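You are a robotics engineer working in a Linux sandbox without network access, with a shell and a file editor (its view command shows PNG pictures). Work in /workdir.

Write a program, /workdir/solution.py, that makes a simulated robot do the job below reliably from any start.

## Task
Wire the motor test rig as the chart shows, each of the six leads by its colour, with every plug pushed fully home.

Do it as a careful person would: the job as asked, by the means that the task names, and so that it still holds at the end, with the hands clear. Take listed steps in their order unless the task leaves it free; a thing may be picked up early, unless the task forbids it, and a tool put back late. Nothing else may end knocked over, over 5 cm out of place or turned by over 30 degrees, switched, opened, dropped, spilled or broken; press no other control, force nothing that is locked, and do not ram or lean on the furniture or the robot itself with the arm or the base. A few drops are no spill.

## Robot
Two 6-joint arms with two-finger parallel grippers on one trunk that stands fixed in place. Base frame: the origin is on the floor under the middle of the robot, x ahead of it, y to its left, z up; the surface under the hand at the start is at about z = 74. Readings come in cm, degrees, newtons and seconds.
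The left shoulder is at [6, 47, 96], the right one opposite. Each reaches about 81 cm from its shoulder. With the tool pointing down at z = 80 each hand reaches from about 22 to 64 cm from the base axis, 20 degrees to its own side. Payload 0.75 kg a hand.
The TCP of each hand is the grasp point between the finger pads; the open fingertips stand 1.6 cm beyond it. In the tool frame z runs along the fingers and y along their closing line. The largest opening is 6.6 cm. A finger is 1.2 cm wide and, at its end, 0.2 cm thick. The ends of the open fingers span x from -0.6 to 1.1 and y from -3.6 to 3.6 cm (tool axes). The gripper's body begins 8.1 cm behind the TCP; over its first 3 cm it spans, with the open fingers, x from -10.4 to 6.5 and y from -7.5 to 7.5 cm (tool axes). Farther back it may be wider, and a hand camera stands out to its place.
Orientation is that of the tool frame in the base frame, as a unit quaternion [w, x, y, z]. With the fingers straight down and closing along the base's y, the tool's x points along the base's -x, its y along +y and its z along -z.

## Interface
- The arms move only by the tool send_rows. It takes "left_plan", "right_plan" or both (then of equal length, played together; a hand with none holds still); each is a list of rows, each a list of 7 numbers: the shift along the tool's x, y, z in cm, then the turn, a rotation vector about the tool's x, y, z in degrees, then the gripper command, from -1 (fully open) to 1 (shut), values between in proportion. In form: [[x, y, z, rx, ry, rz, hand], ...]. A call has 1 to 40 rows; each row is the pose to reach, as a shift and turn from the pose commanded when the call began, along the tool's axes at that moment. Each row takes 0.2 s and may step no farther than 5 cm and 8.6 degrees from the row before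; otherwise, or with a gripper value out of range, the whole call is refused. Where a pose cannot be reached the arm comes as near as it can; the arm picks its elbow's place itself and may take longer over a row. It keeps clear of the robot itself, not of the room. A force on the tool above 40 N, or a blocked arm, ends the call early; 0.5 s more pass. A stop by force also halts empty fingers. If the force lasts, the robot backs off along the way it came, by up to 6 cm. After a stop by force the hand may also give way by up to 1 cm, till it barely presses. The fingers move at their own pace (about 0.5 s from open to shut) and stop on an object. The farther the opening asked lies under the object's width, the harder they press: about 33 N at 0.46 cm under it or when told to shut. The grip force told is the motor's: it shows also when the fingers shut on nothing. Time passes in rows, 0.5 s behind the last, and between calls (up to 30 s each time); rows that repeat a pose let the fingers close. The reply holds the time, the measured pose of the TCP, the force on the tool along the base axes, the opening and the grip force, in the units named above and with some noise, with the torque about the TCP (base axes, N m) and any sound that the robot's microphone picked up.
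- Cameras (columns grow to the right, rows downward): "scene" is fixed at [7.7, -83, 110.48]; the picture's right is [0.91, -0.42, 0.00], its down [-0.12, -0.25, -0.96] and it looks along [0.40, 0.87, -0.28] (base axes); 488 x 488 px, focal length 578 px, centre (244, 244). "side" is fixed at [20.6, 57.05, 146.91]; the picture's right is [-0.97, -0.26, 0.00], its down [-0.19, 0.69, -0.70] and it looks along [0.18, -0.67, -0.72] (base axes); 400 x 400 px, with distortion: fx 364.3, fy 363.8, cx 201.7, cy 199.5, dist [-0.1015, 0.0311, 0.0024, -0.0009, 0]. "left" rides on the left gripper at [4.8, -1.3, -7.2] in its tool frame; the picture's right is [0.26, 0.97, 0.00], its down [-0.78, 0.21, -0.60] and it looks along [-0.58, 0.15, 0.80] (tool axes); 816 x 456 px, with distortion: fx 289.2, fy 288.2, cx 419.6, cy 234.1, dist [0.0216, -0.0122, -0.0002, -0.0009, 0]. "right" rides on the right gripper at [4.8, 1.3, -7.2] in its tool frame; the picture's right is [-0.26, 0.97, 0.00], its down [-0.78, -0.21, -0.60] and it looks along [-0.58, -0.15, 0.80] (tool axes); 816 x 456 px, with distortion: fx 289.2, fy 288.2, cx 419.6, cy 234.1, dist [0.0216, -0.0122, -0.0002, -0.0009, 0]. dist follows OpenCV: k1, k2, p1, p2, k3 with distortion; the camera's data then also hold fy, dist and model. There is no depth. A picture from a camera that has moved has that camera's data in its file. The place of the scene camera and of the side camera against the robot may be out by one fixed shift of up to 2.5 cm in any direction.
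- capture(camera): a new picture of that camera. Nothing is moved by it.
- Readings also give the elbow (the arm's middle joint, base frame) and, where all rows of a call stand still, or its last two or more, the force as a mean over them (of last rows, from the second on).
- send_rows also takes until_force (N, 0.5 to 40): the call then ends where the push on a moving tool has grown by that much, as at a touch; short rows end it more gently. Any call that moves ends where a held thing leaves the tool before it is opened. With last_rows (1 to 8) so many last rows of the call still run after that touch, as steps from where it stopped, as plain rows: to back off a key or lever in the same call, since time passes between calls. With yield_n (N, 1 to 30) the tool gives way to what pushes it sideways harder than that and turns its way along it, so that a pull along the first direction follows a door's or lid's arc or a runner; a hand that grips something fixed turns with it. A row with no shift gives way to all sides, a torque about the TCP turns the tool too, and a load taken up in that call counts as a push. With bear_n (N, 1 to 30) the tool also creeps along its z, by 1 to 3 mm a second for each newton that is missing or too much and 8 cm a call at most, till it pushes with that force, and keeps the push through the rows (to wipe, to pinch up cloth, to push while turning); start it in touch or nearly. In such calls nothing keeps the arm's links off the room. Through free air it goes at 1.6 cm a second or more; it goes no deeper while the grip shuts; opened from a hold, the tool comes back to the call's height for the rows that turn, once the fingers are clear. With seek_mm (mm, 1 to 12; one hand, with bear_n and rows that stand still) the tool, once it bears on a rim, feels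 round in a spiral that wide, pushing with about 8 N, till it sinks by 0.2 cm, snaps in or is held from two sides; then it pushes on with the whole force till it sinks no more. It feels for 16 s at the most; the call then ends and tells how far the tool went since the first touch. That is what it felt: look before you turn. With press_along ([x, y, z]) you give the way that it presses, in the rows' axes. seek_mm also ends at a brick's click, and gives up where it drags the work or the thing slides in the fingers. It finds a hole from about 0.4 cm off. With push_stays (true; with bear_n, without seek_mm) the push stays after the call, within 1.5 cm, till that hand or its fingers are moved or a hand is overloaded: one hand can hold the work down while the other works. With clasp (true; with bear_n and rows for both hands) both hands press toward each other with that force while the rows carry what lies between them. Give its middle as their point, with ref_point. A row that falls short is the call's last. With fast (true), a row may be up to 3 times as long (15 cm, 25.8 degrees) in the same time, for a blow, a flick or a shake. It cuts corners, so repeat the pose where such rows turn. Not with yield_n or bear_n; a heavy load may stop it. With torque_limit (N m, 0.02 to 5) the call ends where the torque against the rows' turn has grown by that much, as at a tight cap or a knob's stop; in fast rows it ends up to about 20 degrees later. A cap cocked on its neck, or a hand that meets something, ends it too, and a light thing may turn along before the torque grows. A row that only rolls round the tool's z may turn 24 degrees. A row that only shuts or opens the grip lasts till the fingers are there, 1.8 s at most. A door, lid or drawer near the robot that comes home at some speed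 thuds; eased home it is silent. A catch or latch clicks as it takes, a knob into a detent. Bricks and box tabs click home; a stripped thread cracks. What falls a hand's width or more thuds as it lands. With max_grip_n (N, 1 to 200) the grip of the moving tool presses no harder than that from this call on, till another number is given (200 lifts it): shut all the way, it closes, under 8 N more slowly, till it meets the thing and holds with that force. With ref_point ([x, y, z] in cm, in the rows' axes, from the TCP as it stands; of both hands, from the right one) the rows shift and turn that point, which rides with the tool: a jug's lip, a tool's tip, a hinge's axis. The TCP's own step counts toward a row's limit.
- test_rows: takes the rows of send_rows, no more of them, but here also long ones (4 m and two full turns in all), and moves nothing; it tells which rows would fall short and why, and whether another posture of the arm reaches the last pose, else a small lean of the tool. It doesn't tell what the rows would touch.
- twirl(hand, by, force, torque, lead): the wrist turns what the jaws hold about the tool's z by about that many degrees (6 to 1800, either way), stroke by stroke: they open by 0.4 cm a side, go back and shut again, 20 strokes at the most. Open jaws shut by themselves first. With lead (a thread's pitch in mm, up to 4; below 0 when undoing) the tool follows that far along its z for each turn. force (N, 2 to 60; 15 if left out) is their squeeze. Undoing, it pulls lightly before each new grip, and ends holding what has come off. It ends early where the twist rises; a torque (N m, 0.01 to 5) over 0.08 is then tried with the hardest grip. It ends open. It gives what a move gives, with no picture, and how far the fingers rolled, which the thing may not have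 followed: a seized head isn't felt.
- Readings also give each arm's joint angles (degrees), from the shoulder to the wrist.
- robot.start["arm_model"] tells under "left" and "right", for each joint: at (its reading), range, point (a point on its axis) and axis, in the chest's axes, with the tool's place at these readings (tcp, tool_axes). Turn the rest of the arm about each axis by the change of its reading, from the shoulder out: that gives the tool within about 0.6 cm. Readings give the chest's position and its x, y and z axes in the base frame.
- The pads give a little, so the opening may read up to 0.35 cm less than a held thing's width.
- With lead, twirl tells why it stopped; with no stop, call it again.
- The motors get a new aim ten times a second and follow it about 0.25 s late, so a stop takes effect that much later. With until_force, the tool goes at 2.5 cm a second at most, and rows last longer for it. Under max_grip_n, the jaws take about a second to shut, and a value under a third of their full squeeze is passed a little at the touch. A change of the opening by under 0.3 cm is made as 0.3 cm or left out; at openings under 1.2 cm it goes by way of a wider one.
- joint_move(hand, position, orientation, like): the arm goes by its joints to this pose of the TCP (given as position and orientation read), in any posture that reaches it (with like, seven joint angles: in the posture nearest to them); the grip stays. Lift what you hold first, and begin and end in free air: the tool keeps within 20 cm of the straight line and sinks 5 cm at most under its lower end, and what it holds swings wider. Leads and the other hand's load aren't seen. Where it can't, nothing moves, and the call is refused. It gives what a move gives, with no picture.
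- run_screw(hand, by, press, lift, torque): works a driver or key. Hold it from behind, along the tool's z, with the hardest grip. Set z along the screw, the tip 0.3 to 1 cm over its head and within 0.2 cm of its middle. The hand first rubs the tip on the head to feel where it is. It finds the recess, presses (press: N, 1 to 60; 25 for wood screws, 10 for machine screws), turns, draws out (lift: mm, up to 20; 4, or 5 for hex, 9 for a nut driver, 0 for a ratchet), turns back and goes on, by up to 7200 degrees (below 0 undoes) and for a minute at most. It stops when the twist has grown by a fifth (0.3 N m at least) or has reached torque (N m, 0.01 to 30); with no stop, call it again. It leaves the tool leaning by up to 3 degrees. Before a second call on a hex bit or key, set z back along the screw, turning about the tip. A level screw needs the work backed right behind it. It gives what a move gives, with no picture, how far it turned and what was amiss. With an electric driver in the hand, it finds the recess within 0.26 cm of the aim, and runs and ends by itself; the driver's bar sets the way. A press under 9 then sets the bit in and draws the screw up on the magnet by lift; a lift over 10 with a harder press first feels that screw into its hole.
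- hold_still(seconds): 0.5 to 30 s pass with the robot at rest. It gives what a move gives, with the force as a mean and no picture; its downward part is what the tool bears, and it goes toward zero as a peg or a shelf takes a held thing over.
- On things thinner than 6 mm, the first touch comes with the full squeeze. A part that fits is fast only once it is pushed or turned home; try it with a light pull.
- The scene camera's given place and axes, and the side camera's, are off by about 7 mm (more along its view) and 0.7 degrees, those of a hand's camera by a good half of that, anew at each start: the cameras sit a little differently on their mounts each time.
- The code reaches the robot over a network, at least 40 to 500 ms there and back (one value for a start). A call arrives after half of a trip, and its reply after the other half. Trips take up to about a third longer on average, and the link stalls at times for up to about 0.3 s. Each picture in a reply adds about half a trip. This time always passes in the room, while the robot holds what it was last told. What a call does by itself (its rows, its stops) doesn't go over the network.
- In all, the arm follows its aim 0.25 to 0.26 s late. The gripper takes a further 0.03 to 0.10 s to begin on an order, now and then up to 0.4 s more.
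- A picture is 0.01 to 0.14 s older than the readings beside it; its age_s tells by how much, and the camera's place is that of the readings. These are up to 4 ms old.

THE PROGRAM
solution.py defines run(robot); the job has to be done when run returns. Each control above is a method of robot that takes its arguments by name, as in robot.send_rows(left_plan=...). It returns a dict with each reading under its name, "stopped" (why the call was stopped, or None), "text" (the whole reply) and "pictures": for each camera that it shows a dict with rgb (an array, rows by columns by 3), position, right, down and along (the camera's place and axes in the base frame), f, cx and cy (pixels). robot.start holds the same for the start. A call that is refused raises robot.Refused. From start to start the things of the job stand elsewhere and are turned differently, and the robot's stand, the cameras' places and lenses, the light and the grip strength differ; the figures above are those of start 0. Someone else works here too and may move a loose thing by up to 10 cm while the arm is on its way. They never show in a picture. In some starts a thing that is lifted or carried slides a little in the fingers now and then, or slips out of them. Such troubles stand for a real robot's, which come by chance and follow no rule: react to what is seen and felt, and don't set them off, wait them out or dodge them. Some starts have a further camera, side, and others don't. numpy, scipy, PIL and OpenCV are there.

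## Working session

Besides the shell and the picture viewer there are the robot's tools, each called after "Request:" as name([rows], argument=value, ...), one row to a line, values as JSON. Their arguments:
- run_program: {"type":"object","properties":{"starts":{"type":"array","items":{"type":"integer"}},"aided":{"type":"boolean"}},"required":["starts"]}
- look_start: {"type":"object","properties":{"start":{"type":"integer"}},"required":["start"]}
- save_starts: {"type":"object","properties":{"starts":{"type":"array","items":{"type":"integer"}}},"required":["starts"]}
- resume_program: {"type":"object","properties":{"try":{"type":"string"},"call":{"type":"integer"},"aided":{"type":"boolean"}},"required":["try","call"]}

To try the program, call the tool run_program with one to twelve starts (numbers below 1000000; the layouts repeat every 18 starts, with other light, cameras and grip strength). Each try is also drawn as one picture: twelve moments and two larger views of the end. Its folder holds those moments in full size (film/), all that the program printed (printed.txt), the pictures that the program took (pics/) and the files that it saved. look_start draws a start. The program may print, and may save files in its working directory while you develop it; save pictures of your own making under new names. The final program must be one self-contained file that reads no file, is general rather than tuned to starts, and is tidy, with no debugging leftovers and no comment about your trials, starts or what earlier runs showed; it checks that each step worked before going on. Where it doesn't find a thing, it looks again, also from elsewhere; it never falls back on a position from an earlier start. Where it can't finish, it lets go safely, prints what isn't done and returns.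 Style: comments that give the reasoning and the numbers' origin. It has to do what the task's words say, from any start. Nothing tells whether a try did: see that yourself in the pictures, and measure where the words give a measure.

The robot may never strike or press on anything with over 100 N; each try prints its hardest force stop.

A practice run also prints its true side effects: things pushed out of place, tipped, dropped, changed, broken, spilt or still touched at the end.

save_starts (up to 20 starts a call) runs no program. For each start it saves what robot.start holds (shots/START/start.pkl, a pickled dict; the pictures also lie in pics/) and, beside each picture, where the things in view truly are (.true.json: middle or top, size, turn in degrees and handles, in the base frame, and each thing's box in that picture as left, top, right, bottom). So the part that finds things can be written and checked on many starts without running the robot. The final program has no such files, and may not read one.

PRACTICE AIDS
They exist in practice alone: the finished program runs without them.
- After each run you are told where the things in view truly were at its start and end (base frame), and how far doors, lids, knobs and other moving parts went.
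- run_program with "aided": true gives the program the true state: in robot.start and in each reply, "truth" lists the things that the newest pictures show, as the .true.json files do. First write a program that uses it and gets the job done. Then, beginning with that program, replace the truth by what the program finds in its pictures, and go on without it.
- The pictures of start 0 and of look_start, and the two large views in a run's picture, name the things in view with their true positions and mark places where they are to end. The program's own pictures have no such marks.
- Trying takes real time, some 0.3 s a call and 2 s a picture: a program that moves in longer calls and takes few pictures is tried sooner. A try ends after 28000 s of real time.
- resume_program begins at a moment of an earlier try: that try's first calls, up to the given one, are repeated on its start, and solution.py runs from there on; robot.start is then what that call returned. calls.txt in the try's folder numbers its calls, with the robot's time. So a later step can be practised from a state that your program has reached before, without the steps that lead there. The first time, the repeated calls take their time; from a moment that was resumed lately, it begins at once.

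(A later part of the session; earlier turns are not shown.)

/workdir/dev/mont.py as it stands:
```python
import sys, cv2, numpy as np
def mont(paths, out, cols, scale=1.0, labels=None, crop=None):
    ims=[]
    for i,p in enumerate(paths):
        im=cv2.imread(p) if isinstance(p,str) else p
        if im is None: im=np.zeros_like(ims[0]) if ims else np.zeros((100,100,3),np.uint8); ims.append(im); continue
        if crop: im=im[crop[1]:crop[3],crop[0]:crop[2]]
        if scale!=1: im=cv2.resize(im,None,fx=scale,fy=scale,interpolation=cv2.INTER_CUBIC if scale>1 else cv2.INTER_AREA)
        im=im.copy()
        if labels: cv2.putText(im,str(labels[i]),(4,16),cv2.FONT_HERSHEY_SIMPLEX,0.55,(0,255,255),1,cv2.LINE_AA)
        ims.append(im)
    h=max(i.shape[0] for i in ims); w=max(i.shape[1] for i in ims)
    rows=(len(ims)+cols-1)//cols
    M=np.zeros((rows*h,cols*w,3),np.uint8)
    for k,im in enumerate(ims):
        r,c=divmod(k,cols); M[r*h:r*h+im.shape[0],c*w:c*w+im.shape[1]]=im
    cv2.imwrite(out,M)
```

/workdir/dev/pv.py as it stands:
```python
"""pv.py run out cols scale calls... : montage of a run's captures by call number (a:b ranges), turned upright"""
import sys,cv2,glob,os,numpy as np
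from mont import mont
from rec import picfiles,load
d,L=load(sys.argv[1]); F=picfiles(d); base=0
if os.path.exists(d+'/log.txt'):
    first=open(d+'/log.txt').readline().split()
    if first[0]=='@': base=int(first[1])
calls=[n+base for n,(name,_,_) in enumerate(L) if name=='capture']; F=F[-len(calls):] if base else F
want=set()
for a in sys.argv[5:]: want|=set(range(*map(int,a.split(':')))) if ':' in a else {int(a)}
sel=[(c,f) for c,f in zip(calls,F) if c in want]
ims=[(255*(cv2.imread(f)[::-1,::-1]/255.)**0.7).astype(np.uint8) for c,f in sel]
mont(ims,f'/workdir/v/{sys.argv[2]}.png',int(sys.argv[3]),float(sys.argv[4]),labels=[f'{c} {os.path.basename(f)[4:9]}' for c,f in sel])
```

```bash
cd /workdir/runs; for s in 21 24; do echo "== $s"; python ../dev/lg.py 015_start$s | grep -v seated | sed -E 's/ AGAIN([0-9.]+)\([^)]*\)/>\1/g; s/, 74\.[0-9]+ +/ /g; s/ MISS [0-9]+ \[[^]]*\]/ MISS/g' | cut -c1-330; done
```

```text
== 21
 survey [True, True] [56.88 -9.84 73.93] [-1.11  0.24 -0.22  1.87  0.26  2.28] [ 1.06  0.15 -0.26 -2.1  -1.64  0.98]
@47 blue 4 (46.93, -0.68 1, 3 (47.37, -4.75 5, 0) | driver right 40 b1.45 o2.7 r0.0 | h0.82 d0.27 g1.58 i0.53>0.65 a0.55 s0.88 A. 8:0.38 14:0.85 20:0.99* 0:0.95
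@76 blue 4 (47.19, -0.56 5, 1) | Z motor left 35 b1.45 o2.7 r0.0 | h0.81 d0.22 g1.58 i0.54>0.66 a0.57 s0.9 A... 8:0.35 14:0.97* 0:0.96
@106 red 4 (51.52, 9.35 -1, 1 (51.32, 3.72 -2, -2) | X motor left 30 b1.45 o2.7 r0.0 | h0.82 d0.41 d0.25 g1.58 i0.64 a0.62 s0.86 A... 8:0.47 14:0.93* 0:0.91
@139 red 3 (51.35, 3.78 -14, -1) | driver left 20 b2.0 o2.7 r0.0  STAGE [44.84 -0.9 ] | h0.91 g1.58
@157 red 6 (44.24, -1.63 -29, 5) | driver right 20 b1.45 o2.7 r0.0  STAGE [50.85 -3.87] | h0.94 d0.55 FAILED pick
@178 red 2 (44.21, -1.56 -29, 6) | driver left 30 b1.0 o2.7 r0.0  STAGE [37.37 -6.93] | h0.82 d0.25 g1.58 MISS
@199 red 1 (39.14, -6.33 -62, 7) | driver left 10 b8.6 o1.3 r0.0 covered STAGE [46.35 -2.89] | h0.43 h0.49 h0.42 h0.57 g0.17
@221 red 4 (40.64, -2.53 167, 1) | driver right 10 b1.45 o2.7 r0.0  STAGE [37.33  1.07] | h0.88 d0.36 g1.6
@243 red 1 (34.34, 2.17 91, -3) | driver right 20 b1.0 o2.3 r0.13  STAGE [46.35 -2.89] | h0.92 g1.6
@259 red 2 (43.91, -3.19 104, -5) | driver right 40 b1.45 o2.3 r0.11 | h0.81 d0.31 d0.31 g1.6 i0.18>0.58 FAILED insert
@278 green 1 (48.16, 20.01 19, -2 (46.31, 25.34 19, 6) | Y motor left 30 b1.45 o2.7 r0.0 | h0.82 g1.58 i0.6>0.72 a0.59 s0.87 A.... 8:0.54 14:1.02* 0:1.01
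@303 green 1 (48.26, 20.05 14, -1) | driver left 20 b1.45 o2.7 r0.0  STAGE [37.32  2.07] | h0.94 g1.58
@317 green 1 (36.78, 2.42 -59, 5) | driver left 20 b1.45 o2.7 r0.0  STAGE [41.85 -2.91] | h0.94 g1.58
@331 green 5 (42.1 , -1.64 -56, 2) | driver left 20 b2.0 o2.7 r0.0  STAGE [37.33  1.07] | h0.84 g1.58
@355 green 1 (36.32, 1.11 -55, 5) | driver left 20 b1.45 o2.7 r0.0  STAGE [41.85 -2.91] | h0.92 g1.58
@369 green 5 (41.97, -1.86 -49, 3) | driver left 20 b1.45 o2.3 r0.01  STAGE [37.33  1.07] | h0.91 g1.58
@392 green 1 (37.08, 0.82 -60, 6) | driver left 20 b1.45 o2.7 r0.0 covered STAGE [41.85 -2.91] | h0.94 d0.22 g1.6
@407 green 4 (40.77, -2.62 -45, 7) | driver right 25 b2.0 o2.7 r0.0 | h0.81 d0.22 g1.58 i0.64 a0.64 s0.86 A.. 8:0.54 14:0.99* 0:0.97
@437 yellow 1 (51.28, -11.5  -22, 5 (48.29, -16.28 -26, 1) | probe right 30 b1.45 o2.3 r0.0 | h0.74 g1.18 i0.49>0.61 a0.47 s0.91 A.. 8:0.65 14:1.55* 0:1.57
@460 yellow 1 (51.31, -11.92 25, -1) | driver right 30 b1.45 o2.3 r0.0 | h0.78 g1.18 i0.55>0.67 a0.52 s0.89 A.. 8:0.76 14:1.52* 0:1.49
@482 white 1 (41.14, -28.95 6, -1 (40.51, -23.34 6, -2) | jog unit right 15 b1.45 o2.7 r0.0 | h0.84 g1.58 i0.63 a0.6 s0.64 A.... 8:0.44 14:0.82* 0:0.8
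@505 white 1 (40.51, -23.34 6, 0) | driver right 10 b5.1 o1.3 r0.0 covered STAGE [ 41.97 -27.91] | h0.76 g0.19
@519 white 4 (45.11, -21.26 39, 0) | driver right 20 b1.45 o2.7 r0.0 | h0.85 g1.58 i0.51>0.63 a0.48 s0.81 A..... 8:0.38 14:0.79 20:0.9* 0:0.88
@551 black 4 (39.55, -40.16 6, -1 (39.5 , -27.14 20, -41) | supply right 10 b1.45 o2.3 r0.0 | h0.78 g1.18 i0.73 a0.6 s0.95 A... 8:0.54 14:0.88* 0:0.84
@580 black 1 (39.49, -27.07 21, -2) | driver right 15 b1.45 o2.3 r0.04 | h0.75 d0.97 FAILED pick
@588 black 1 (39.92, -26.17 69, -1) | driver right 30 b1.45 o2.3 r0.0 | h0.6 g1.18 i0.68 a0.61 s0.88 A.. 8:0.56 14:1.1* 0:1.07
@610 red 1 (44.92, -2.89 114, -3) | driver right 20 b1.45 o2.3 r0.06  STAGE [44.88 -9.9 ] | h0.9 d0.29 d0.28 g1.6
@626 red 1 (43.73, -9.93 81, -4) | driver right 20 b2.0 o2.3 r0.19  STAGE [40.38 -9.92] | h0.87 d0.28 d0.27 g1.1 FAILED pick
@637 red 1 (43.41, -10.03 97, -3) | driver right 20 b1.0 o2.3 r0.16  STAGE [40.38 -9.92] | h0.91 g1.58
@650 red 1 (40.23, -8.02 81, -5) | driver right 20 b1.45 o2.3 r0.18 covered STAGE [47.85 -2.88] | h0.91 d0.24 d0.27 g1.58
@667 red 3 (45.88, -3.4  94, 0) | driver right 20 b1.0 o2.3 r0.14  STAGE [ 41.88 -10.91] | h0.93 g1.58
@686 red 1 (42.1 , -8.94 72, -4) | driver right 20 b2.0 o2.3 r0.17  STAGE [38.87 -7.93] | h0.89 d0.26 d0.25 g1.6
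@700 red 1 (37.23, -7.67 40, -2) | driver right 20 b2.0 o2.7 r0.12  STAGE [ 41.88 -10.91] | h0.87 g1.6
@713 red 1 (41.45, -9.54 52, 2) | driver right 20 b2.0 o2.3 r0.1  STAGE [37.37 -7.93] | h0.55 d0.27 d0.26 g1.81 FAILED pick
 OPEN [('red', 'driver')] t 1133.0 call 750 real 1466 cpu 66 
== 24
 MISS survey [True, True] [ 51.3  -20.04  73.94] [-0.31  0.05 -0.08  1.36  0.19 -0.36] [ 0.23  0.28 -0.33 -0.86  0.75  0.25]
@47 blue 1 (45.92, -17.29 2, -4 (45.76, -11.64 2, 0) | driver right 30 b1.45 o2.7 r0.0 | h0.83 g1.57 i0.53>0.65 a0.62 s0.82 A.. 8:0.55 14:0.99* 0:0.97
@70 blue 1 (45.7 , -11.66 2, 1) | Z motor right 30 b1.45 o2.7 r0.0 | h0.84 g1.57 i0.62 a0.64 s0.85 A... 8:0.29 14:1.11* 0:1.06
@92 red 3 (43.76, -4.37 -18, 1) | driver right 30 b1.45 o2.7 r0.05 | h0.68 d0.75 FAILED pick
@107 red 3 (43.66, -4.52 -17, 4) | driver right 20 b1.0 o2.3 r0.2  STAGE [ 42.33 -10.02] | h0.8 d0.52 FAILED pick
@120 red 3 (43.77, -4.91 -14, 0) | driver right 10 b7.1 o1.3 r0.03 covered STAGE [ 45.33 -10.02] | h0.69 g0.25
@138 red 3 (43.96, -9.34 9, 1) | driver right 35 b1.0 o2.7 r0.0 | h0.77 g1.57 i0.57>0.69 a0.57 s0.88 A..... 8:0.41 14:0.93* 0:1.02
@168 red 2 (45.54, 0.83 14, 1) | X motor left 35 b2.0 o2.7 r0.02 | h0.83 d0.34 g1.57 i0.46>0.59 a0.57 s0.88 A.. 8:0.37 14:0.42 STOP 193 stopped in row 5 (left hand): the arm was blocked; the commanded pose is now the measured one 20:0.42 W A.. 8:0.44 14:0.48 STOP 199 stopped in row 5 (left hand): the arm was blocked; the command
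@234 green 1 (46.75, 16.9  -24, 7 (44.5 , 11.72 -23, 0) | Y motor left 25 b1.45 o2.7 r0.0 | h0.93 g1.57 i0.66 a0.67 s0.83 A. 8:0.22 14:0.28 0:0.44 W A... 8:0.3 14:0.33 0:0.35 W i0.72 a0.72 s0.85 A.. 8:0.37 14:0.63 20:0.92* 0:0.94
@276 green 1 (44.55, 11.65 14, -1) | driver left 20 b1.45 o2.7 r0.0  STAGE [43.86 -0.02] | h0.95 g1.57
@291 green 4 (42.7 , -0.52 -20, 4) | driver right 30 b1.45 o2.7 r0.0 | h0.77 g1.57 i0.51>0.63 a0.53 s0.88 A.... 8:0.32 14:0.88 20:1.09* 0:1.06
@327 yellow 1 (43.41, -22.52 5, -1 (43.9 , -28.14 5, -3) | driver right 30 b1.45 o2.3 r0.0 | h0.76 g1.18 i0.56>0.68 a0.5 s0.86 A... 8:0.79 14:1.55* 0:1.53
@351 yellow 1 (43.96, -28.11 -2, 1) | probe right 20 b1.45 o2.3 r0.0 | h0.82 g1.18 i0.6 a0.55 s0.72 A.. 8:0.58 14:1.54* 0:1.51
@373 white 2 (44.94, -32.84 8, -89 (45.29, -37.84 166, 87) topple right 10 -1.0 [-0.19  0.19 -0.2  -0.25 -0.17  0.24]
@380 white 1 (45.3 , -37.84 -12, 63 (45.11, -35.24 173, 89) topple right 10 1.0 [-0.05 -1.12  0.18  0.96  0.48  1.39]
@386 white 4 (35.85, -35.42 -3, 57) | driver right 10 b1.45 o2.7 r0.0  STAGE [ 45.27 -30.02] | h0.36 h0.23 h0.49 h0.39 h0.21 h0.47 h0.27 h0.23 h0.49 h0.39 h0.3 h0.44 h0.39 h0.21 h0.49 h0.37 h0.31 h0.53 g0.31 FAILED pick
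@404 white 14 (37.4 , -35.76 -168, -52)
@433 white 16 (45.55, -35.1  2, -89) topple right 10 -1.0 [-0.05  0.77 -0.14 -0.62 -0.27 -0.35]
@470 white 9 (45.36, -38.28 -9, 55) | jog unit right 10 b4.6 o1.3 r0.04  STAGE [ 45.26 -33.02] | h0.39 h0.37 h0.62 g0.17
@502 white 1 (44.58, -33.32 -174, 89 (44.92, -36.82, 75.03 -16, 64)
@505 white 1 (44.56, -33.29 -174, 86 (44.94, -36.8 , 75.08 172, -89)
@507 black 1 (45.88, -44.75 -29, 2 (41.38, -48.89 -29, -2) | driver right 30 b1.45 o2.3 r0.0 | h0.66 g1.18 i0.68 a0.63 s0.88 A. 8:0.5 14:1.09* 0:1.09
@527 black 1 (41.19, -48.18 -48, 0) | supply right 20 b1.45 o2.3 r0.0 | h0.88 g1.18 i0.7 a0.61 s0.96 A..... 8:0.52 14:1.03* 0:1.0
@553 white 1 (44.53, -31.39 -3, 2 (44.25, -35.96 0, 1) | driver right 35 b1.0 o2.7 r0.11 | h0.67 MISS d0.27 d0.23 g1.6 MISS i0.41>0.53 a0.48 s0.78 A.. 8:0.51 14:0.94* 0:0.93
@577 white 1 (46.5 , -37.09 -12, 56) topple right 20 1.0 [ 0.01 -2.09  0.32  2.06  1.    2.25]
@583 MISS white 1 (47.34, -36.52 -12, -3) | jog unit right 10 b6.6 o1.3 r0.01  STAGE [ 45.24 -41.02] | h0.8 g0.2
@596 white 1 (46.23, -41.7  -16, 1) | jog unit right 20 b1.45 o2.7 r0.0 | h0.83 g1.57 i0.54>0.66 FAILED insert
@613 white 1 (46.27, -41.67 7, 2) | jog unit right 15 b1.45 o2.7 r0.0 | h0.66 g1.57 i0.29>0.45 FAILED insert
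@629 white 1 (46.22, -41.47 17, 4) | jog unit right 15 b1.45 o2.7 r0.0 | h0.57 g1.6 i0.13>0.38 FAILED insert
@645 white 1 (45.97, -41.65 25, 10) | jog unit right 15 b2.0 o2.7 r0.0 | h0.61 g1.57 i0.15>0.37 FAILED insert
@661 white 1 (45.51, -41.96 30, 11) | jog unit right 10 b1.45 o2.3 r0.0 | h0.73 g1.88 FAILED pick
 OPEN [('white', 'jog unit')] t 1130.3 call 697 real 1340 cpu 105 
```

```bash
cd /workdir/runs; for s in 27 31; do echo "== $s"; python ../dev/lg.py 015_start$s | grep -v seated | sed -E 's/ AGAIN([0-9.]+)\([^)]*\)/>\1/g; s/, 74\.[0-9]+ +/ /g; s/ MISS [0-9]+ \[[^]]*\]/ MISS/g; s/\(the readings are[^|]*measured one//' | cut -c1-330; done
```

```text
== 27
 survey [True, True] [ 56.56 -15.21  73.96] [-0.07 -0.09  0.16  0.67 -0.83  3.92] [-0.47 -0.27  0.27  0.76  0.09  0.69]
@47 blue 3 (50.14, -7.1  20, -1 (52.01, -12.37 20, -4) | driver right 30 b1.45 o2.7 r0.0 | h0.88 g1.59 i0.53>0.65 a0.5 s0.87 A.. 8:0.28 14:0.74* 0:0.74
@73 blue 3 (50.58, -6.73 7, -1) | Z motor right 40 b1.45 o2.7 r0.0  STAGE [49.17  2.84] | h0.8 d0.27 g1.59
@94 blue 4 (48.01, 2.68 31, -3) | Z motor right 40 b1.45 o2.7 r0.0  STAGE [43.19  5.87] | h0.86 g1.59
@119 blue 4 (42.12, 5.85 48, 4) | Z motor left 35 b1.45 o2.7 r0.01 | h0.86 d0.24 d0.21 g1.59 i0.56>0.68 a0.52 s0.89 A... 8:0.45 14:0.96* 0:0.95
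@152 red 3 (42.05, 2.73 3, 1) | X motor left 30 b1.45 o2.7 r0.0 | h0.86 g1.59 i0.62 a0.61 s0.88 A..... 8:0.45 14:0.9* 0:0.89
@181 red 2 (42.78, -3.15 -54, -4) | driver right 10 b1.45 o2.7 r0.0  STAGE [49.13 -3.16] | h0.88 g1.59
@200 red 4 (48.67, -3.32 -36, 4) | driver left 40 b1.45 o2.7 r0.0  STAGE [44.62 -5.13] | h0.86 g1.59
@222 red 5 (43.85, -5.56 -51, 1) | driver right 25 b1.45 o2.7 r0.0 | h0.88 d0.25 g1.59 i0.65 a0.64 s0.89 A. 8:0.43 14:0.94* 0:0.95
@254 green 1 (41.15, 11.85 25, -2 (38.76, 16.99 25, 4) | Y motor left 30 b1.45 o2.7 r0.0 | h0.82 g1.59 i0.65 a0.65 s0.83 A.. 8:0.41 14:0.94* 0:0.97
@279 green 1 (43.73, 8.94 -49, 5) | driver left 20 b2.0 o2.3 r0.08 covered STAGE [41.66  0.88] | h0.84 g1.59
@294 green 1 (40.39, 0.51 -53, 4) | driver left 20 b1.45 o2.7 r0.0  STAGE [37.13 -3.09] | h0.93 g1.59
@308 green 1 (35.82, -3.5  -75, 5) | driver right 20 b2.0 o2.3 r0.05 | h0.88 g1.59 i0.42>0.74 a0.71 s0.89 A.. 8:0.32 14:0.39 0:0.55 W A.. 8:0.54 STOP 336 stopped in row 5 (right hand): the force on the tool passed its limit at 40 N  14:0.57 W i0.6>0.92 FAILED insert
@345 green 1 (35.86, -3.15 -74, 4) | driver right 20 b2.0 o2.3 r0.03 | h0.89 g1.59 i0.59>0.71 a0.63 s0.86 A... 8:0.25 14:0.45 STOP 366 stopped in row 5 (right hand): the arm was blocked; the commanded pose is now the measured one 20:0.58 W A.. 8:0.54 14:0.71 20:0.82 26:1.94 STOP 374 stopped in row 4 (right hand): the force on th
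@383 green 1 (36.45, -1.17 -62, 3) | driver right 15 b1.45 o2.3 r0.03 covered | h0.65 d0.27 g1.59 i0.44>0.86 FAILED insert
@402 green 1 (36.55, -1.02 -59, 1) | driver right 20 b1.0 o2.3 r0.07 covered | h0.67 g1.59 i0.46>0.93 FAILED insert
@420 green 1 (36.67, -0.89 -59, 1) | driver right 10 b4.1 o1.3 r0.0 covered STAGE [43.11 -6.13] | h0.66 d0.22 d0.25 g0.44 MISS
@437 yellow 1 (44.26, -19.42 6, 1 (44.83, -25.04 5, -2) | driver right 30 b1.45 o2.3 r0.0 | h0.81 d0.67 d0.31 g1.18 i0.53>0.65 a0.47 s0.88 A... 8:0.86 14:1.54* 0:1.52
@465 yellow 1 (46.05, -26.36 -37, -1) | probe right 30 b1.45 o2.3 r0.0 | h0.75 d0.41 d0.26 g1.18 MISS i0.55>0.67 MISS MISS a0.47 s0.78 A.... 8:0.78 14:1.57* 0:1.56
@493 white 1 (47.49, -32.62 25, -2 (49.92, -37.73 25, -4) | jog unit right 20 b1.45 o2.7 r0.0 | MISS h0.82 MISS g1.59 MISS i0.48>0.6 MISS MISS a0.48 s0.72 A.. 8:0.08 14:0.43 20:0.95 26:1.49* STOP 514 stopped in row 3 (right hand): the force on the tool passed its limit at 40 N  0:1.5
@516 white 1 (49.75, -31.44 42, -2) | driver right 20 b4.6 o1.3 r0.0 covered STAGE [ 50.48 -27.17] | h0.84 d0.23 g0.22
@536 white 1 (49.89, -24.54 39, 0) | driver right 20 b1.45 o2.7 r0.0 | h0.82 g1.59 i0.5>0.62 a0.49 s0.79 A.. 8:0.45 14:0.91* 0:0.93
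@559 black 1 (38.31, -38.59 -1, -1 (38.23, -44.07 -1, -1) | driver right 10 b1.45 o2.3 r0.0 | h0.75 g1.18 i0.63 FAILED insert
@574 black 1 (38.48, -38.82 -10, -1 (38.55, -43.87 -22, -1) | driver right 10 b1.45 o2.3 r0.0 | h0.81 g1.18 i0.65 a0.54 s0.91 A..... 8:0.52 14:1.0* 0:0.99
@601 black 1 (39.04, -43.57 -70, 1) | supply right 25 b1.45 o2.3 r0.0 | h0.71 d0.45 g1.18 i0.66 MISS MISS a0.42 s0.96 A..... 8:0.51 14:1.01* 0:0.99
@626 green 1 (42.18, -9.02 -47, -2) | driver right 10 b3.6 o1.7 r0.0  STAGE [49.09 -9.16] | h0.76 g1.55 FAILED pick
@636 green 1 (42.24, -8.98 -48, -1) | driver right 10 b4.1 o1.3 r0.0  STAGE [49.09 -9.16] | h0.73 g0.44
@649 green 1 (47.03, -10.34 -38, 3) | driver right 35 b2.0 o2.7 r0.09 | h0.67 d0.34 g1.59 i0.48>0.6 a0.4 s0.83 A.... 8:0.44 14:0.91* 0:0.9
 OPEN [] t 1072.4 call 703 real 1314 cpu 49 
== 31
 survey [True, True] [55.58 -9.91 73.4 ] [-0.08  0.43  0.47  0.46  1.59  0.21] [ 0.66  0.46  0.33 -1.1   1.03 -0.48]
@47 blue 4 (45.05, -5.29 -22, 4 (47.31, -0.1 , 73.88 -22, 2) | driver right 35 b1.45 o2.7 r0.0 | h0.84 g1.58 i0.54>0.66 a0.54 s0.89 A. 8:0.58 14:0.96* 0:0.93
@78 blue 4 (47.64, -0.01, 73.92 6, -1) | Z motor left 35 b1.45 o2.7 r0.0 | h0.79 d0.38 g1.58 i0.6 a0.59 s0.85 A.. 8:0.3 14:1.0* 0:1.06
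@109 red 1 (37.24, 9.28, 73.9  27, 0 (39.8, 4.2, 73.9 27, -1) | X motor left 10 b5.6 o1.3 r0.01  STAGE [45.05 10.07] | h0.89 d0.25 d0.25 g0.19
@122 red 1 (43.51, 10.17, 73.84 0, 5 (39.77, 4.18, 73.99 27, 1) | X motor left 30 b1.45 o2.7 r0.0 | h0.85 g1.58 i0.45>0.64 a0.62 s0.87 A.. 8:0.52 14:1.05* 0:1.04
@144 red 1 (39.83, 4.19, 73.91 27, 2) | driver left 10 b6.1 o1.3 r0.0  STAGE [43.57  0.06] | h0.71 d0.48 d0.44 g0.0 FAILED pick
@154 red 1 (40.23, 1.87, 73.89 -46, -1) | driver left 20 b1.45 o2.7 r0.0  STAGE [40.57 -1.94] | h0.9 g1.58
@167 red 1 (39.74, -2.2 , 73.91 -47, 1) | driver right 20 b1.45 o2.7 r0.0  STAGE [46.57 -1.93] | h0.92 g1.58
@183 red 1 (45.54, -2.19, 73.89 -29, 5) | driver left 20 b1.45 o2.7 r0.0  STAGE [42.07 -2.94] | h0.96 d0.41 g1.58
@199 red 4 (41.1 , -3.03, 73.99 -30, 3) | driver right 40 b1.45 o2.7 r0.0 | h0.88 g1.58 i0.49>0.61 a0.52 s0.94 A... 8:0.55 14:1.09* 0:1.05
@230 MISS green 1 (49.98, 17.38, 73.82 34, -3 (46.78, 22.09, 73.84 34, 3) | Y motor left 30 b1.45 o2.7 r0.0 | h0.85 g1.58 i0.62 a0.61 s0.82 A..... 8:0.53 14:0.91 20:1.03* 0:1.02
@256 green 1 (50.21, 17.45, 73.85 5, -1) | driver left 10 b5.1 o1.3 r0.0  STAGE [40.57  0.06] | h0.86 g0.17
@271 green 3 (38.23, -1.37, 73.87 -52, 4) | driver left 20 b1.0 o2.7 r0.01  STAGE [45.07 -0.93] | h0.94 g1.58
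@290 green 3 (43.76, -0.73, 73.92 -29, 0) | driver left 20 b1.45 o2.7 r0.0  STAGE [40.57 -0.94] | h0.83 g1.58
@307 green 1 (41.88, 1.5 , 73.9  -30, 3) | driver left 30 b1.45 o2.3 r0.0  STAGE [46.57 -1.93] | h0.8 g1.58
@322 green 5 (45.13, -1.5  -23, -1) | driver right 35 b1.45 o2.7 r0.0 | h0.86 g1.61 i0.43>0.55 a0.6 s0.88 A.. 8:0.61 14:0.96* 0:0.93
@353 yellow 1 (48.28, -15.04, 73.97 -2, -2 (48.48, -9.36, 73.96 -2, 3) | probe right 30 b1.45 o2.3 r0.0 | h0.79 g1.18 i0.55>0.67 a0.52 s0.92 A.... 8:0.67 14:1.51* 0:1.5
@377 yellow 1 (48.66, -9.75, 73.96 31, -2) | driver right 30 b1.45 o2.3 r0.0 | h0.81 g1.18 i0.48>0.6 a0.48 s0.91 A... 8:0.87 14:1.53* 0:1.51
@399 white 1 (47.81, -30.87, 73.92 16, 0 (46.29, -25.42, 73.92 16, -1) | jog unit right 15 b1.45 o2.7 r0.0 | h0.87 g1.58 i0.66 a0.63 s0.59 A.. 8:0.08 14:0.38 0:0.41 W A.. 8:0.18 14:0.51 20:0.69 26:1.39 STOP 426 stopped in row 5 (right hand): the force on the tool passed its limit at 41 N  32:1.33 W i0.3>0.86 FAILED insert
@435 white 1 (46.06, -25.53, 73.94 15, -1 (47.94, -31.16, 73.98 10, 3) | jog unit right 20 b1.45 o2.7 r0.0 | h0.63 g1.61 i0.46>0.63 FAILED insert
@451 white 1 (46.06, -25.52, 73.93 15, 0 (48.19, -31.14, 73.96 6, 2) | jog unit right 20 b1.45 o2.7 r0.0 | h0.64 g1.58 i0.44>0.64 FAILED insert
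@467 white 1 (46.07, -25.54, 73.93 15, 0 (48.37, -31.27, 73.97 3, 2) | jog unit right 20 b1.45 o2.7 r0.0 | h0.63 g1.58 i0.15>0.71 FAILED insert
@483 white 1 (46.12, -25.48, 73.89 11, -2 (49.03, -31.24, 73.97 2, 2) | jog unit right 20 b1.45 o2.7 r0.0 | h0.52 g1.58 i0.43>0.64 FAILED insert
@499 white 1 (46.1, -25.5, 73.9 11, -2 (48.92, -31.07 3, -29) | jog unit right 10 b1.45 o2.7 r0.0 | h0.63 g1.58 i0.45>0.67 FAILED insert
@515 white 1 (46.09, -25.47, 73.92 11, 0 (48.96, -30.71, 73.99 6, 3) | jog unit right 20 b1.45 o2.7 r0.0 | h0.62 g1.58 i0.46>0.59 FAILED insert
@532 white 1 (46.07, -25.48, 73.95 11, 0 (49.21, -30.76, 73.96 5, 2) | jog unit right 15 b2.0 o2.7 r0.0 | h0.57 g1.58 i0.39>0.65 FAILED insert
@548 black 1 (41.08, -36.65 29, 2 (43.88, -41.57 30, 2) | supply right 15 b1.45 o2.3 r0.0 | MISS h0.8 g1.2 i0.62 a0.61 s0.97 A.. 8:0.45 14:0.94* 0:0.93
@572 black 1 (41.29, -36.36 45, -1) | driver right 30 b1.45 o2.3 r0.0 | MISS h0.72 g1.18 MISS i0.81 MISS a0.72 s0.87 A. 8:0.46 14:0.94* 0:0.96
@594 white 1 (46.1 , -25.46, 73.95 11, 0 (48.91, -30.43 6, 33) topple right 10 1.0 [-0.07 -0.01  0.01 -0.02 -0.11  0.01]
@599 white 1 (46.1 , -25.48, 73.94 11, 0 (47.81, -27.95, 73.98 27, 2) | jog unit right 15 b2.0 o2.7 r0.01 | h0.54 g1.58 i0.42>0.72 FAILED insert
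@615 white 1 (46.07, -25.44, 73.92 12, 2 (47.73, -28.07, 73.98 22, 3) | driver right 15 b1.45 o2.3 r0.0 | h0.57 d0.21 g1.58 i0.43>0.76 FAILED insert
@633 white 1 (47.71, -28.18, 73.92 23, 1 (45.48, -23.87, 73.93 44, 0) | jog unit right 20 b1.45 o2.3 r0.0 | h0.89 g1.58 i0.58>0.7 a0.61 s0.58 A.. 8:0.31 14:0.36 0:0.36 W A.. 8:0.21 14:0.57 20:0.73 26:1.46 STOP 662 stopped in row 5 (right hand): the force on the tool passed its limit at 40 N  32:1.43 W i0.2>0.47 FAILED insert
@671 white 1 (48.17, -28.25, 73.9  23, 0 (44.9 , -24.92, 73.96 48, 0) | jog unit right 20 b1.45 o2.7 r0.02 | h0.88 g1.58 i0.56>0.68 a0.58 s0.64 A..... 8:0.46 14:0.88* 0:0.87
@696 white 1 (44.67, -25.47, 73.95 60, -1) | driver right 10 b6.6 o1.3 r0.0 covered STAGE [ 43.6  -18.94] | h0.71 g0.26 MISS
@711 white 2 (45.94, -23.1 , 73.99 15, 2) | driver right 20 b1.0 o2.3 r0.4  STAGE [ 45.1  -16.93] | h0.65 d0.24 d0.24 g1.58
@730 white 1 (45.69, -16.68, 73.97 41, 3) | driver right 20 b2.0 o2.7 r0.0 | h0.64 g1.61 i0.25>0.37 FAILED insert
 OPEN [('white', 'driver')] t 1028.6 call 771 real 1361 cpu 59 
```

```bash
cd /workdir/dev; python pv.py 015_start18 a 2 0.9 211:216 237:242 241:258; grep -h "down" ../runs/015_start2[27]/log.txt | tr -d '\n' | sed 's/down//g; s/  */ /g' | cut -c1-1500
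```

```text
 [0.01 0.03 0.07] [-0.03 0.08 0.26] [0.01 0.04 0.18] [-0.07 0.16 -0.15] [ 0.23 -0.41 0.12] [0. 0.06 0.06] [ 0.08 -0.17 0.05] [ 0.07 -0.09 0.14] [-0.15 -0.02 -0.04] [ 0.11 -0.15 0.2 ] [ 0.07 -0.14 0.11] [-0.03 -0. -0.03] [ 0.1 -0.06 -0.02] [-0.08 -0.1 -0.03] [-0.02 -0.07 0.08] [-0.1 -0.07 -0.12] [0.05 0.05 0.03] [-0.01 0.1 -0.04] [0.27 0.15 0.24] [ 0.15 0.01 -0.02] [ 0.11 -0.11 0.18] [ 0.17 -0.03 0.04] [ 0.02 -0.05 0.24] [ 0.06 -0.13 0.21] [-0.05 -0.11 0.15] [-0.06 -0.05 -0.06] [ 0.08 -0.03 0. ] [-0.02 -0.17 0.15] [-0.02 -0.16 -0.02] [0.25 0.08 0.13] [ 0.05 -0.02 -0.08] [ 0.12 -0.01 0.04] [-0.04 -0.1 0.02] [0.06 0.03 0.14] [0.11 0.01 0.07] [0.05 0.03 0.2 ] [0.11 0.09 0.02] [-0.12 -0.07 -0.09] [0.05 0.27 0.17] [-0.11 -0.04 -0.1 ] [-0.01 0.03 0.06] [ 0.21 -0.08 0.22] [ 0.25 -0.01 0.08] [ 0.67 -0.45 0.03] [ 0.31 -0.3 -0.05] [ 0.41 -0.17 0.01] [ 0.22 -0.26 -0.05] [ 0.01 -0.02 0.06] [0.19 0.04 0.23] [ 0.2 -0.07 0.11] [0.03 0.01 0.1 ] [0.08 0. 0.05] [-0.04 0.05 -0.07] [-0.1 -0.19 -0.08] [0.45 0.33 0.21] [ 0.11 -0.05 0.12] [0.01 0. 0.09] [0.25 0.02 0.34] [ 0.08 -0.11 0.02]
```

View /workdir/v/a.png

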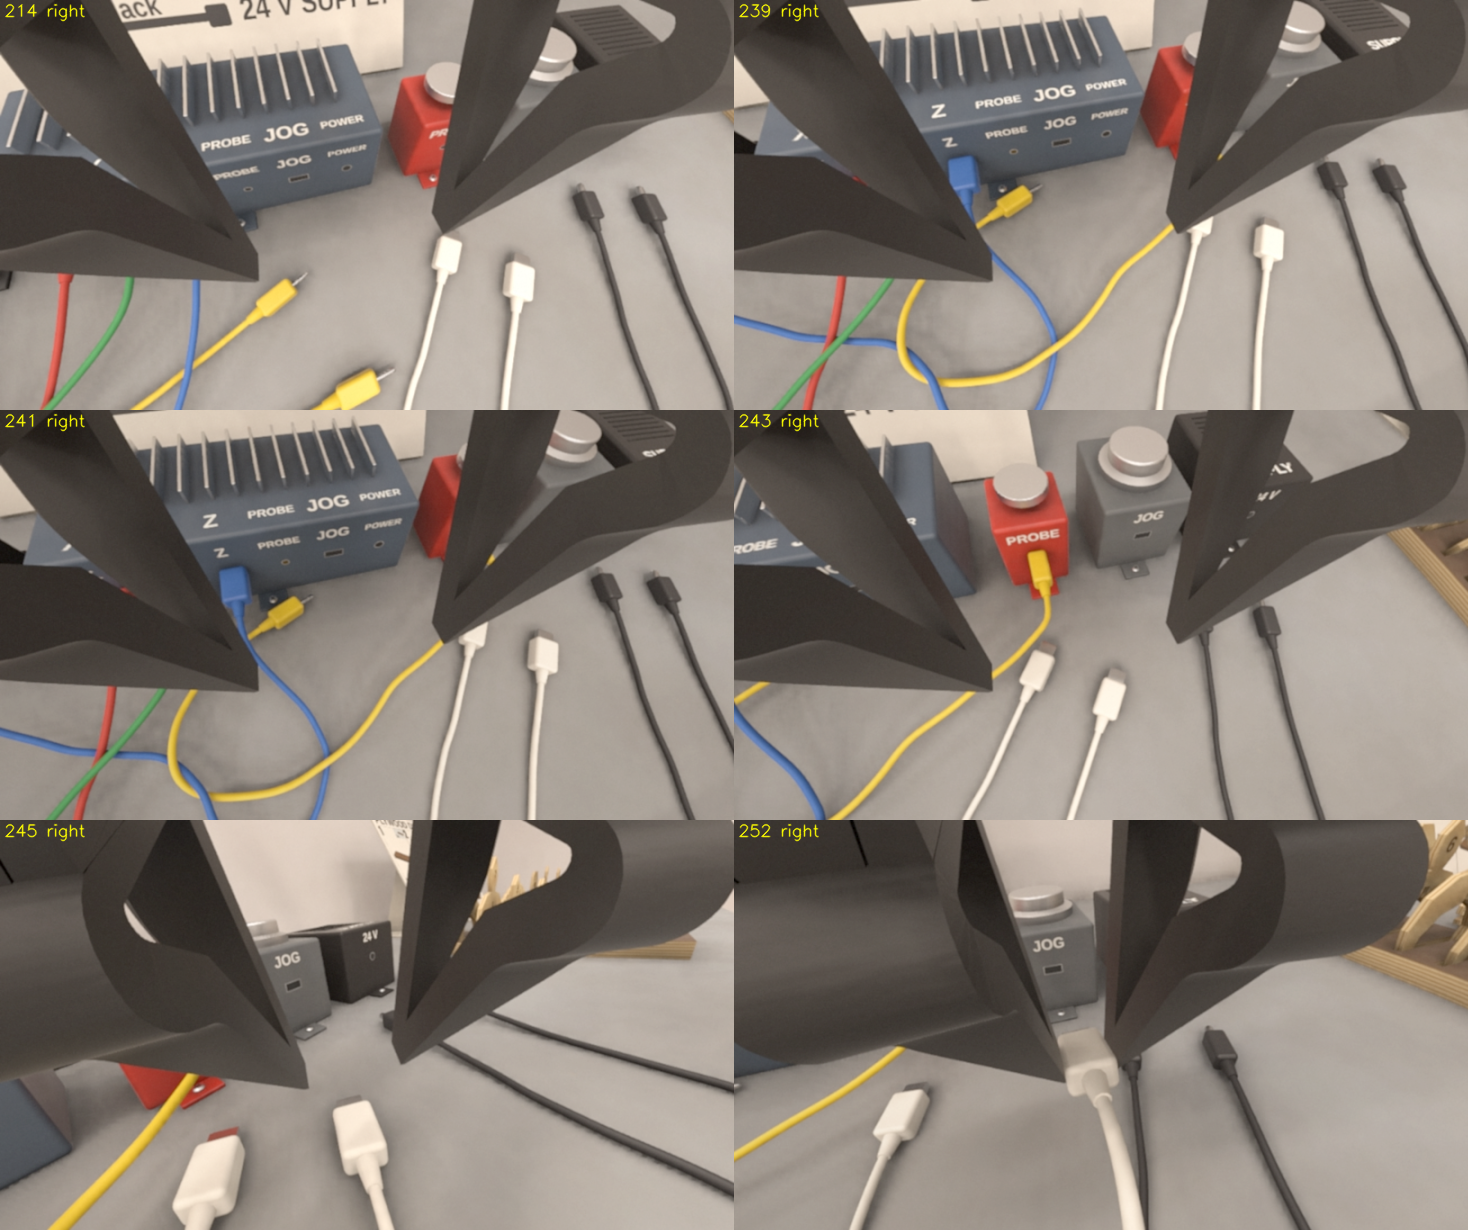

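```bash
cd /workdir/dev; wc -l src/*; cat src/00_head* src/10_geometry* src/20_arm*
```

```text
   21 src/00_head.py
   49 src/10_geometry.py
   61 src/20_arm.py
  199 src/30_vision.py
  106 src/40_hand.py
   66 src/45_models.py
  189 src/50_motion.py
   28 src/55_survey.py
  191 src/60_find.py
  204 src/70_plan.py
  324 src/80_job.py
 1438 total
"""Wires the motor test rig."""
import copy
import itertools
from collections import Counter
from typing import NamedTuple

import cv2
import numpy as np
from numpy.linalg import inv, norm
from scipy.ndimage import gaussian_filter1d, map_coordinates
from scipy.spatial import ConvexHull
from scipy.spatial.transform import Rotation

TABLE = 74.0

# How an outline shows in a picture: weights of the step in red, green and blue towards the inside,
# of a step of any colour, and of a thin light line.
EDGE = (0, 0, 0, 1, 0)
LINE = (0, 0, 0, 0, 1)
LIGHT = (1 / 3, 1 / 3, 1 / 3, 0, 0)
DARK = (-1 / 3, -1 / 3, -1 / 3, 0, 0)
# ------------------------------------------------------------------ geometry
# Poses are 4 x 4 matrices, lengths are in cm, and angles in degrees unless marked otherwise.

def rot(vector):
    """Rotation matrix of a rotation vector in degrees."""
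    return cv2.Rodrigues(np.radians(np.asarray(vector, float)))[0]


def rotvec(matrix):
    return Rotation.from_matrix(matrix).as_rotvec(degrees=True)


def pose(position=(0, 0, 0), rotation=None):
    out = np.eye(4)
    out[:3, 3] = position
    if rotation is not None:
        out[:3, :3] = rotation
    return out


def flat_pose(position, heading):
    return pose(position, rot([0, 0, heading]))


def apply(frame, points):
    return np.asarray(points, float) @ frame[:3, :3].T + frame[:3, 3]


def nudged(frame, twist):
    """The frame after a shift and a turn, both given in its own axes."""
    return frame @ pose(twist[:3], rot(twist[3:]))


def between(start, end):
    """The shift and turn that lead from one frame to the other, in the axes of the first."""
    step = inv(start) @ end
    return np.r_[step[:3, 3], rotvec(step[:3, :3])]


def heading_of(frame):
    return np.degrees(np.arctan2(frame[1, 0], frame[0, 0]))


def wrapped(angle):
    return (angle + 180) % 360 - 180


def unit(vectors):
    return vectors / (norm(vectors, axis=-1, keepdims=True) + 1e-12)
# ------------------------------------------------------------------ one arm's kinematics

class Kinematics:
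    """One arm's chain, taken from the arm model, and what is known of the errors in its readings.

    The true joint angles are the read ones plus constant offsets, and the camera sits on the true
    tool at the pose mount. Both start from the given values and are calibrated from pictures.
    """

    def __init__(self, hand, start):
        self.hand, self.side = hand, 1 if hand == "left" else -1
        model = start["arm_model"][hand]
        used = [k for k, (low, high) in enumerate(model["range"]) if high > low]
        self.limits = np.array(model["range"], float)[used]
        points = np.array(model["point"], float)[used]
        self.shoulder = points[1] + np.round(start["chest position"], 1)
        self.upper, self.fore = norm(points[2] - points[1]), norm(points[4] - points[2])
        self.wrist = norm(np.array(model["tcp"]) - points[4])
        bend = np.degrees(np.arccos(unit(points[2] - points[1]) @ unit(points[4] - points[2])))
        self.crook = model["at"][used[2]] - bend  # the elbow's reading when the arm is straight
        self.offsets = np.zeros(6)
        self.given_mount = inv(read_pose(start, hand)) @ camera_pose(start["pictures"][hand])
        self.mount = self.seen_mount = self.given_mount

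    def forward(self, joints):
        waist, shoulder, elbow, roll, pitch, spin = joints
        upper = rot([0, 0, -self.side * waist]) @ rot([0, shoulder + self.crook, 0])
        fore = upper @ rot([0, elbow - self.crook, 0])
        tool = fore @ rot([0, 0, -self.side * roll]) @ rot([0, pitch, 0]) @ rot([0, 0, -self.side * spin])
        return pose(self.shoulder + self.upper * upper[:, 2] + self.fore * fore[:, 2] + self.wrist * tool[:, 2], tool)

    def inverse(self, tool):
        """The joint angles for a tool pose, with the elbow up and the wrist bent down."""
        to_wrist = tool[:3, 3] - self.wrist * tool[:3, 2] - self.shoulder
        waist = np.degrees(np.arctan2(to_wrist[1], to_wrist[0]))
        cosine = (to_wrist @ to_wrist - self.upper ** 2 - self.fore ** 2) / (2 * self.upper * self.fore)
        bend = np.arccos(np.clip(cosine, -1, 1))
        lean = np.arctan2(norm(to_wrist[:2]), to_wrist[2]) - np.arctan2(self.fore * np.sin(bend),
                                                                      self.upper + self.fore * np.cos(bend))
        rest = (rot([0, 0, waist]) @ rot([0, np.degrees(lean + bend), 0])).T @ tool[:3, :3]
        roll, spin = np.degrees([np.arctan2(rest[1, 2], rest[0, 2]), np.arctan2(rest[2, 1], -rest[2, 0])])
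        return np.array([-self.side * waist, np.degrees(lean) - self.crook, np.degrees(bend) + self.crook,
                         -self.side * roll, np.degrees(np.arccos(np.clip(rest[2, 2], -1, 1))), -self.side * spin])

    def slack(self, tool):
        """How far the wrist stays short of the straight arm's length at this pose."""
        return self.upper + self.fore - norm(tool[:3, 3] - self.wrist * tool[:3, 2] - self.shoulder)

    def view(self, picture, gap):
        # The camera's reading has finer steps than the tool's, so the joint angles are taken from it.
        return View(picture, self, self.inverse(camera_pose(picture) @ inv(self.given_mount)), gap)


def read_pose(reply, hand):
    w, x, y, z = reply[hand + "_orientation"]
    return pose(reply[hand + "_position"], Rotation.from_quat([x, y, z, w]).as_matrix())


def camera_pose(picture):
    axes = np.array([picture["right"], picture["down"], picture["along"]], float).T
    return pose(picture["position"], Rotation.from_matrix(axes).as_matrix())
```

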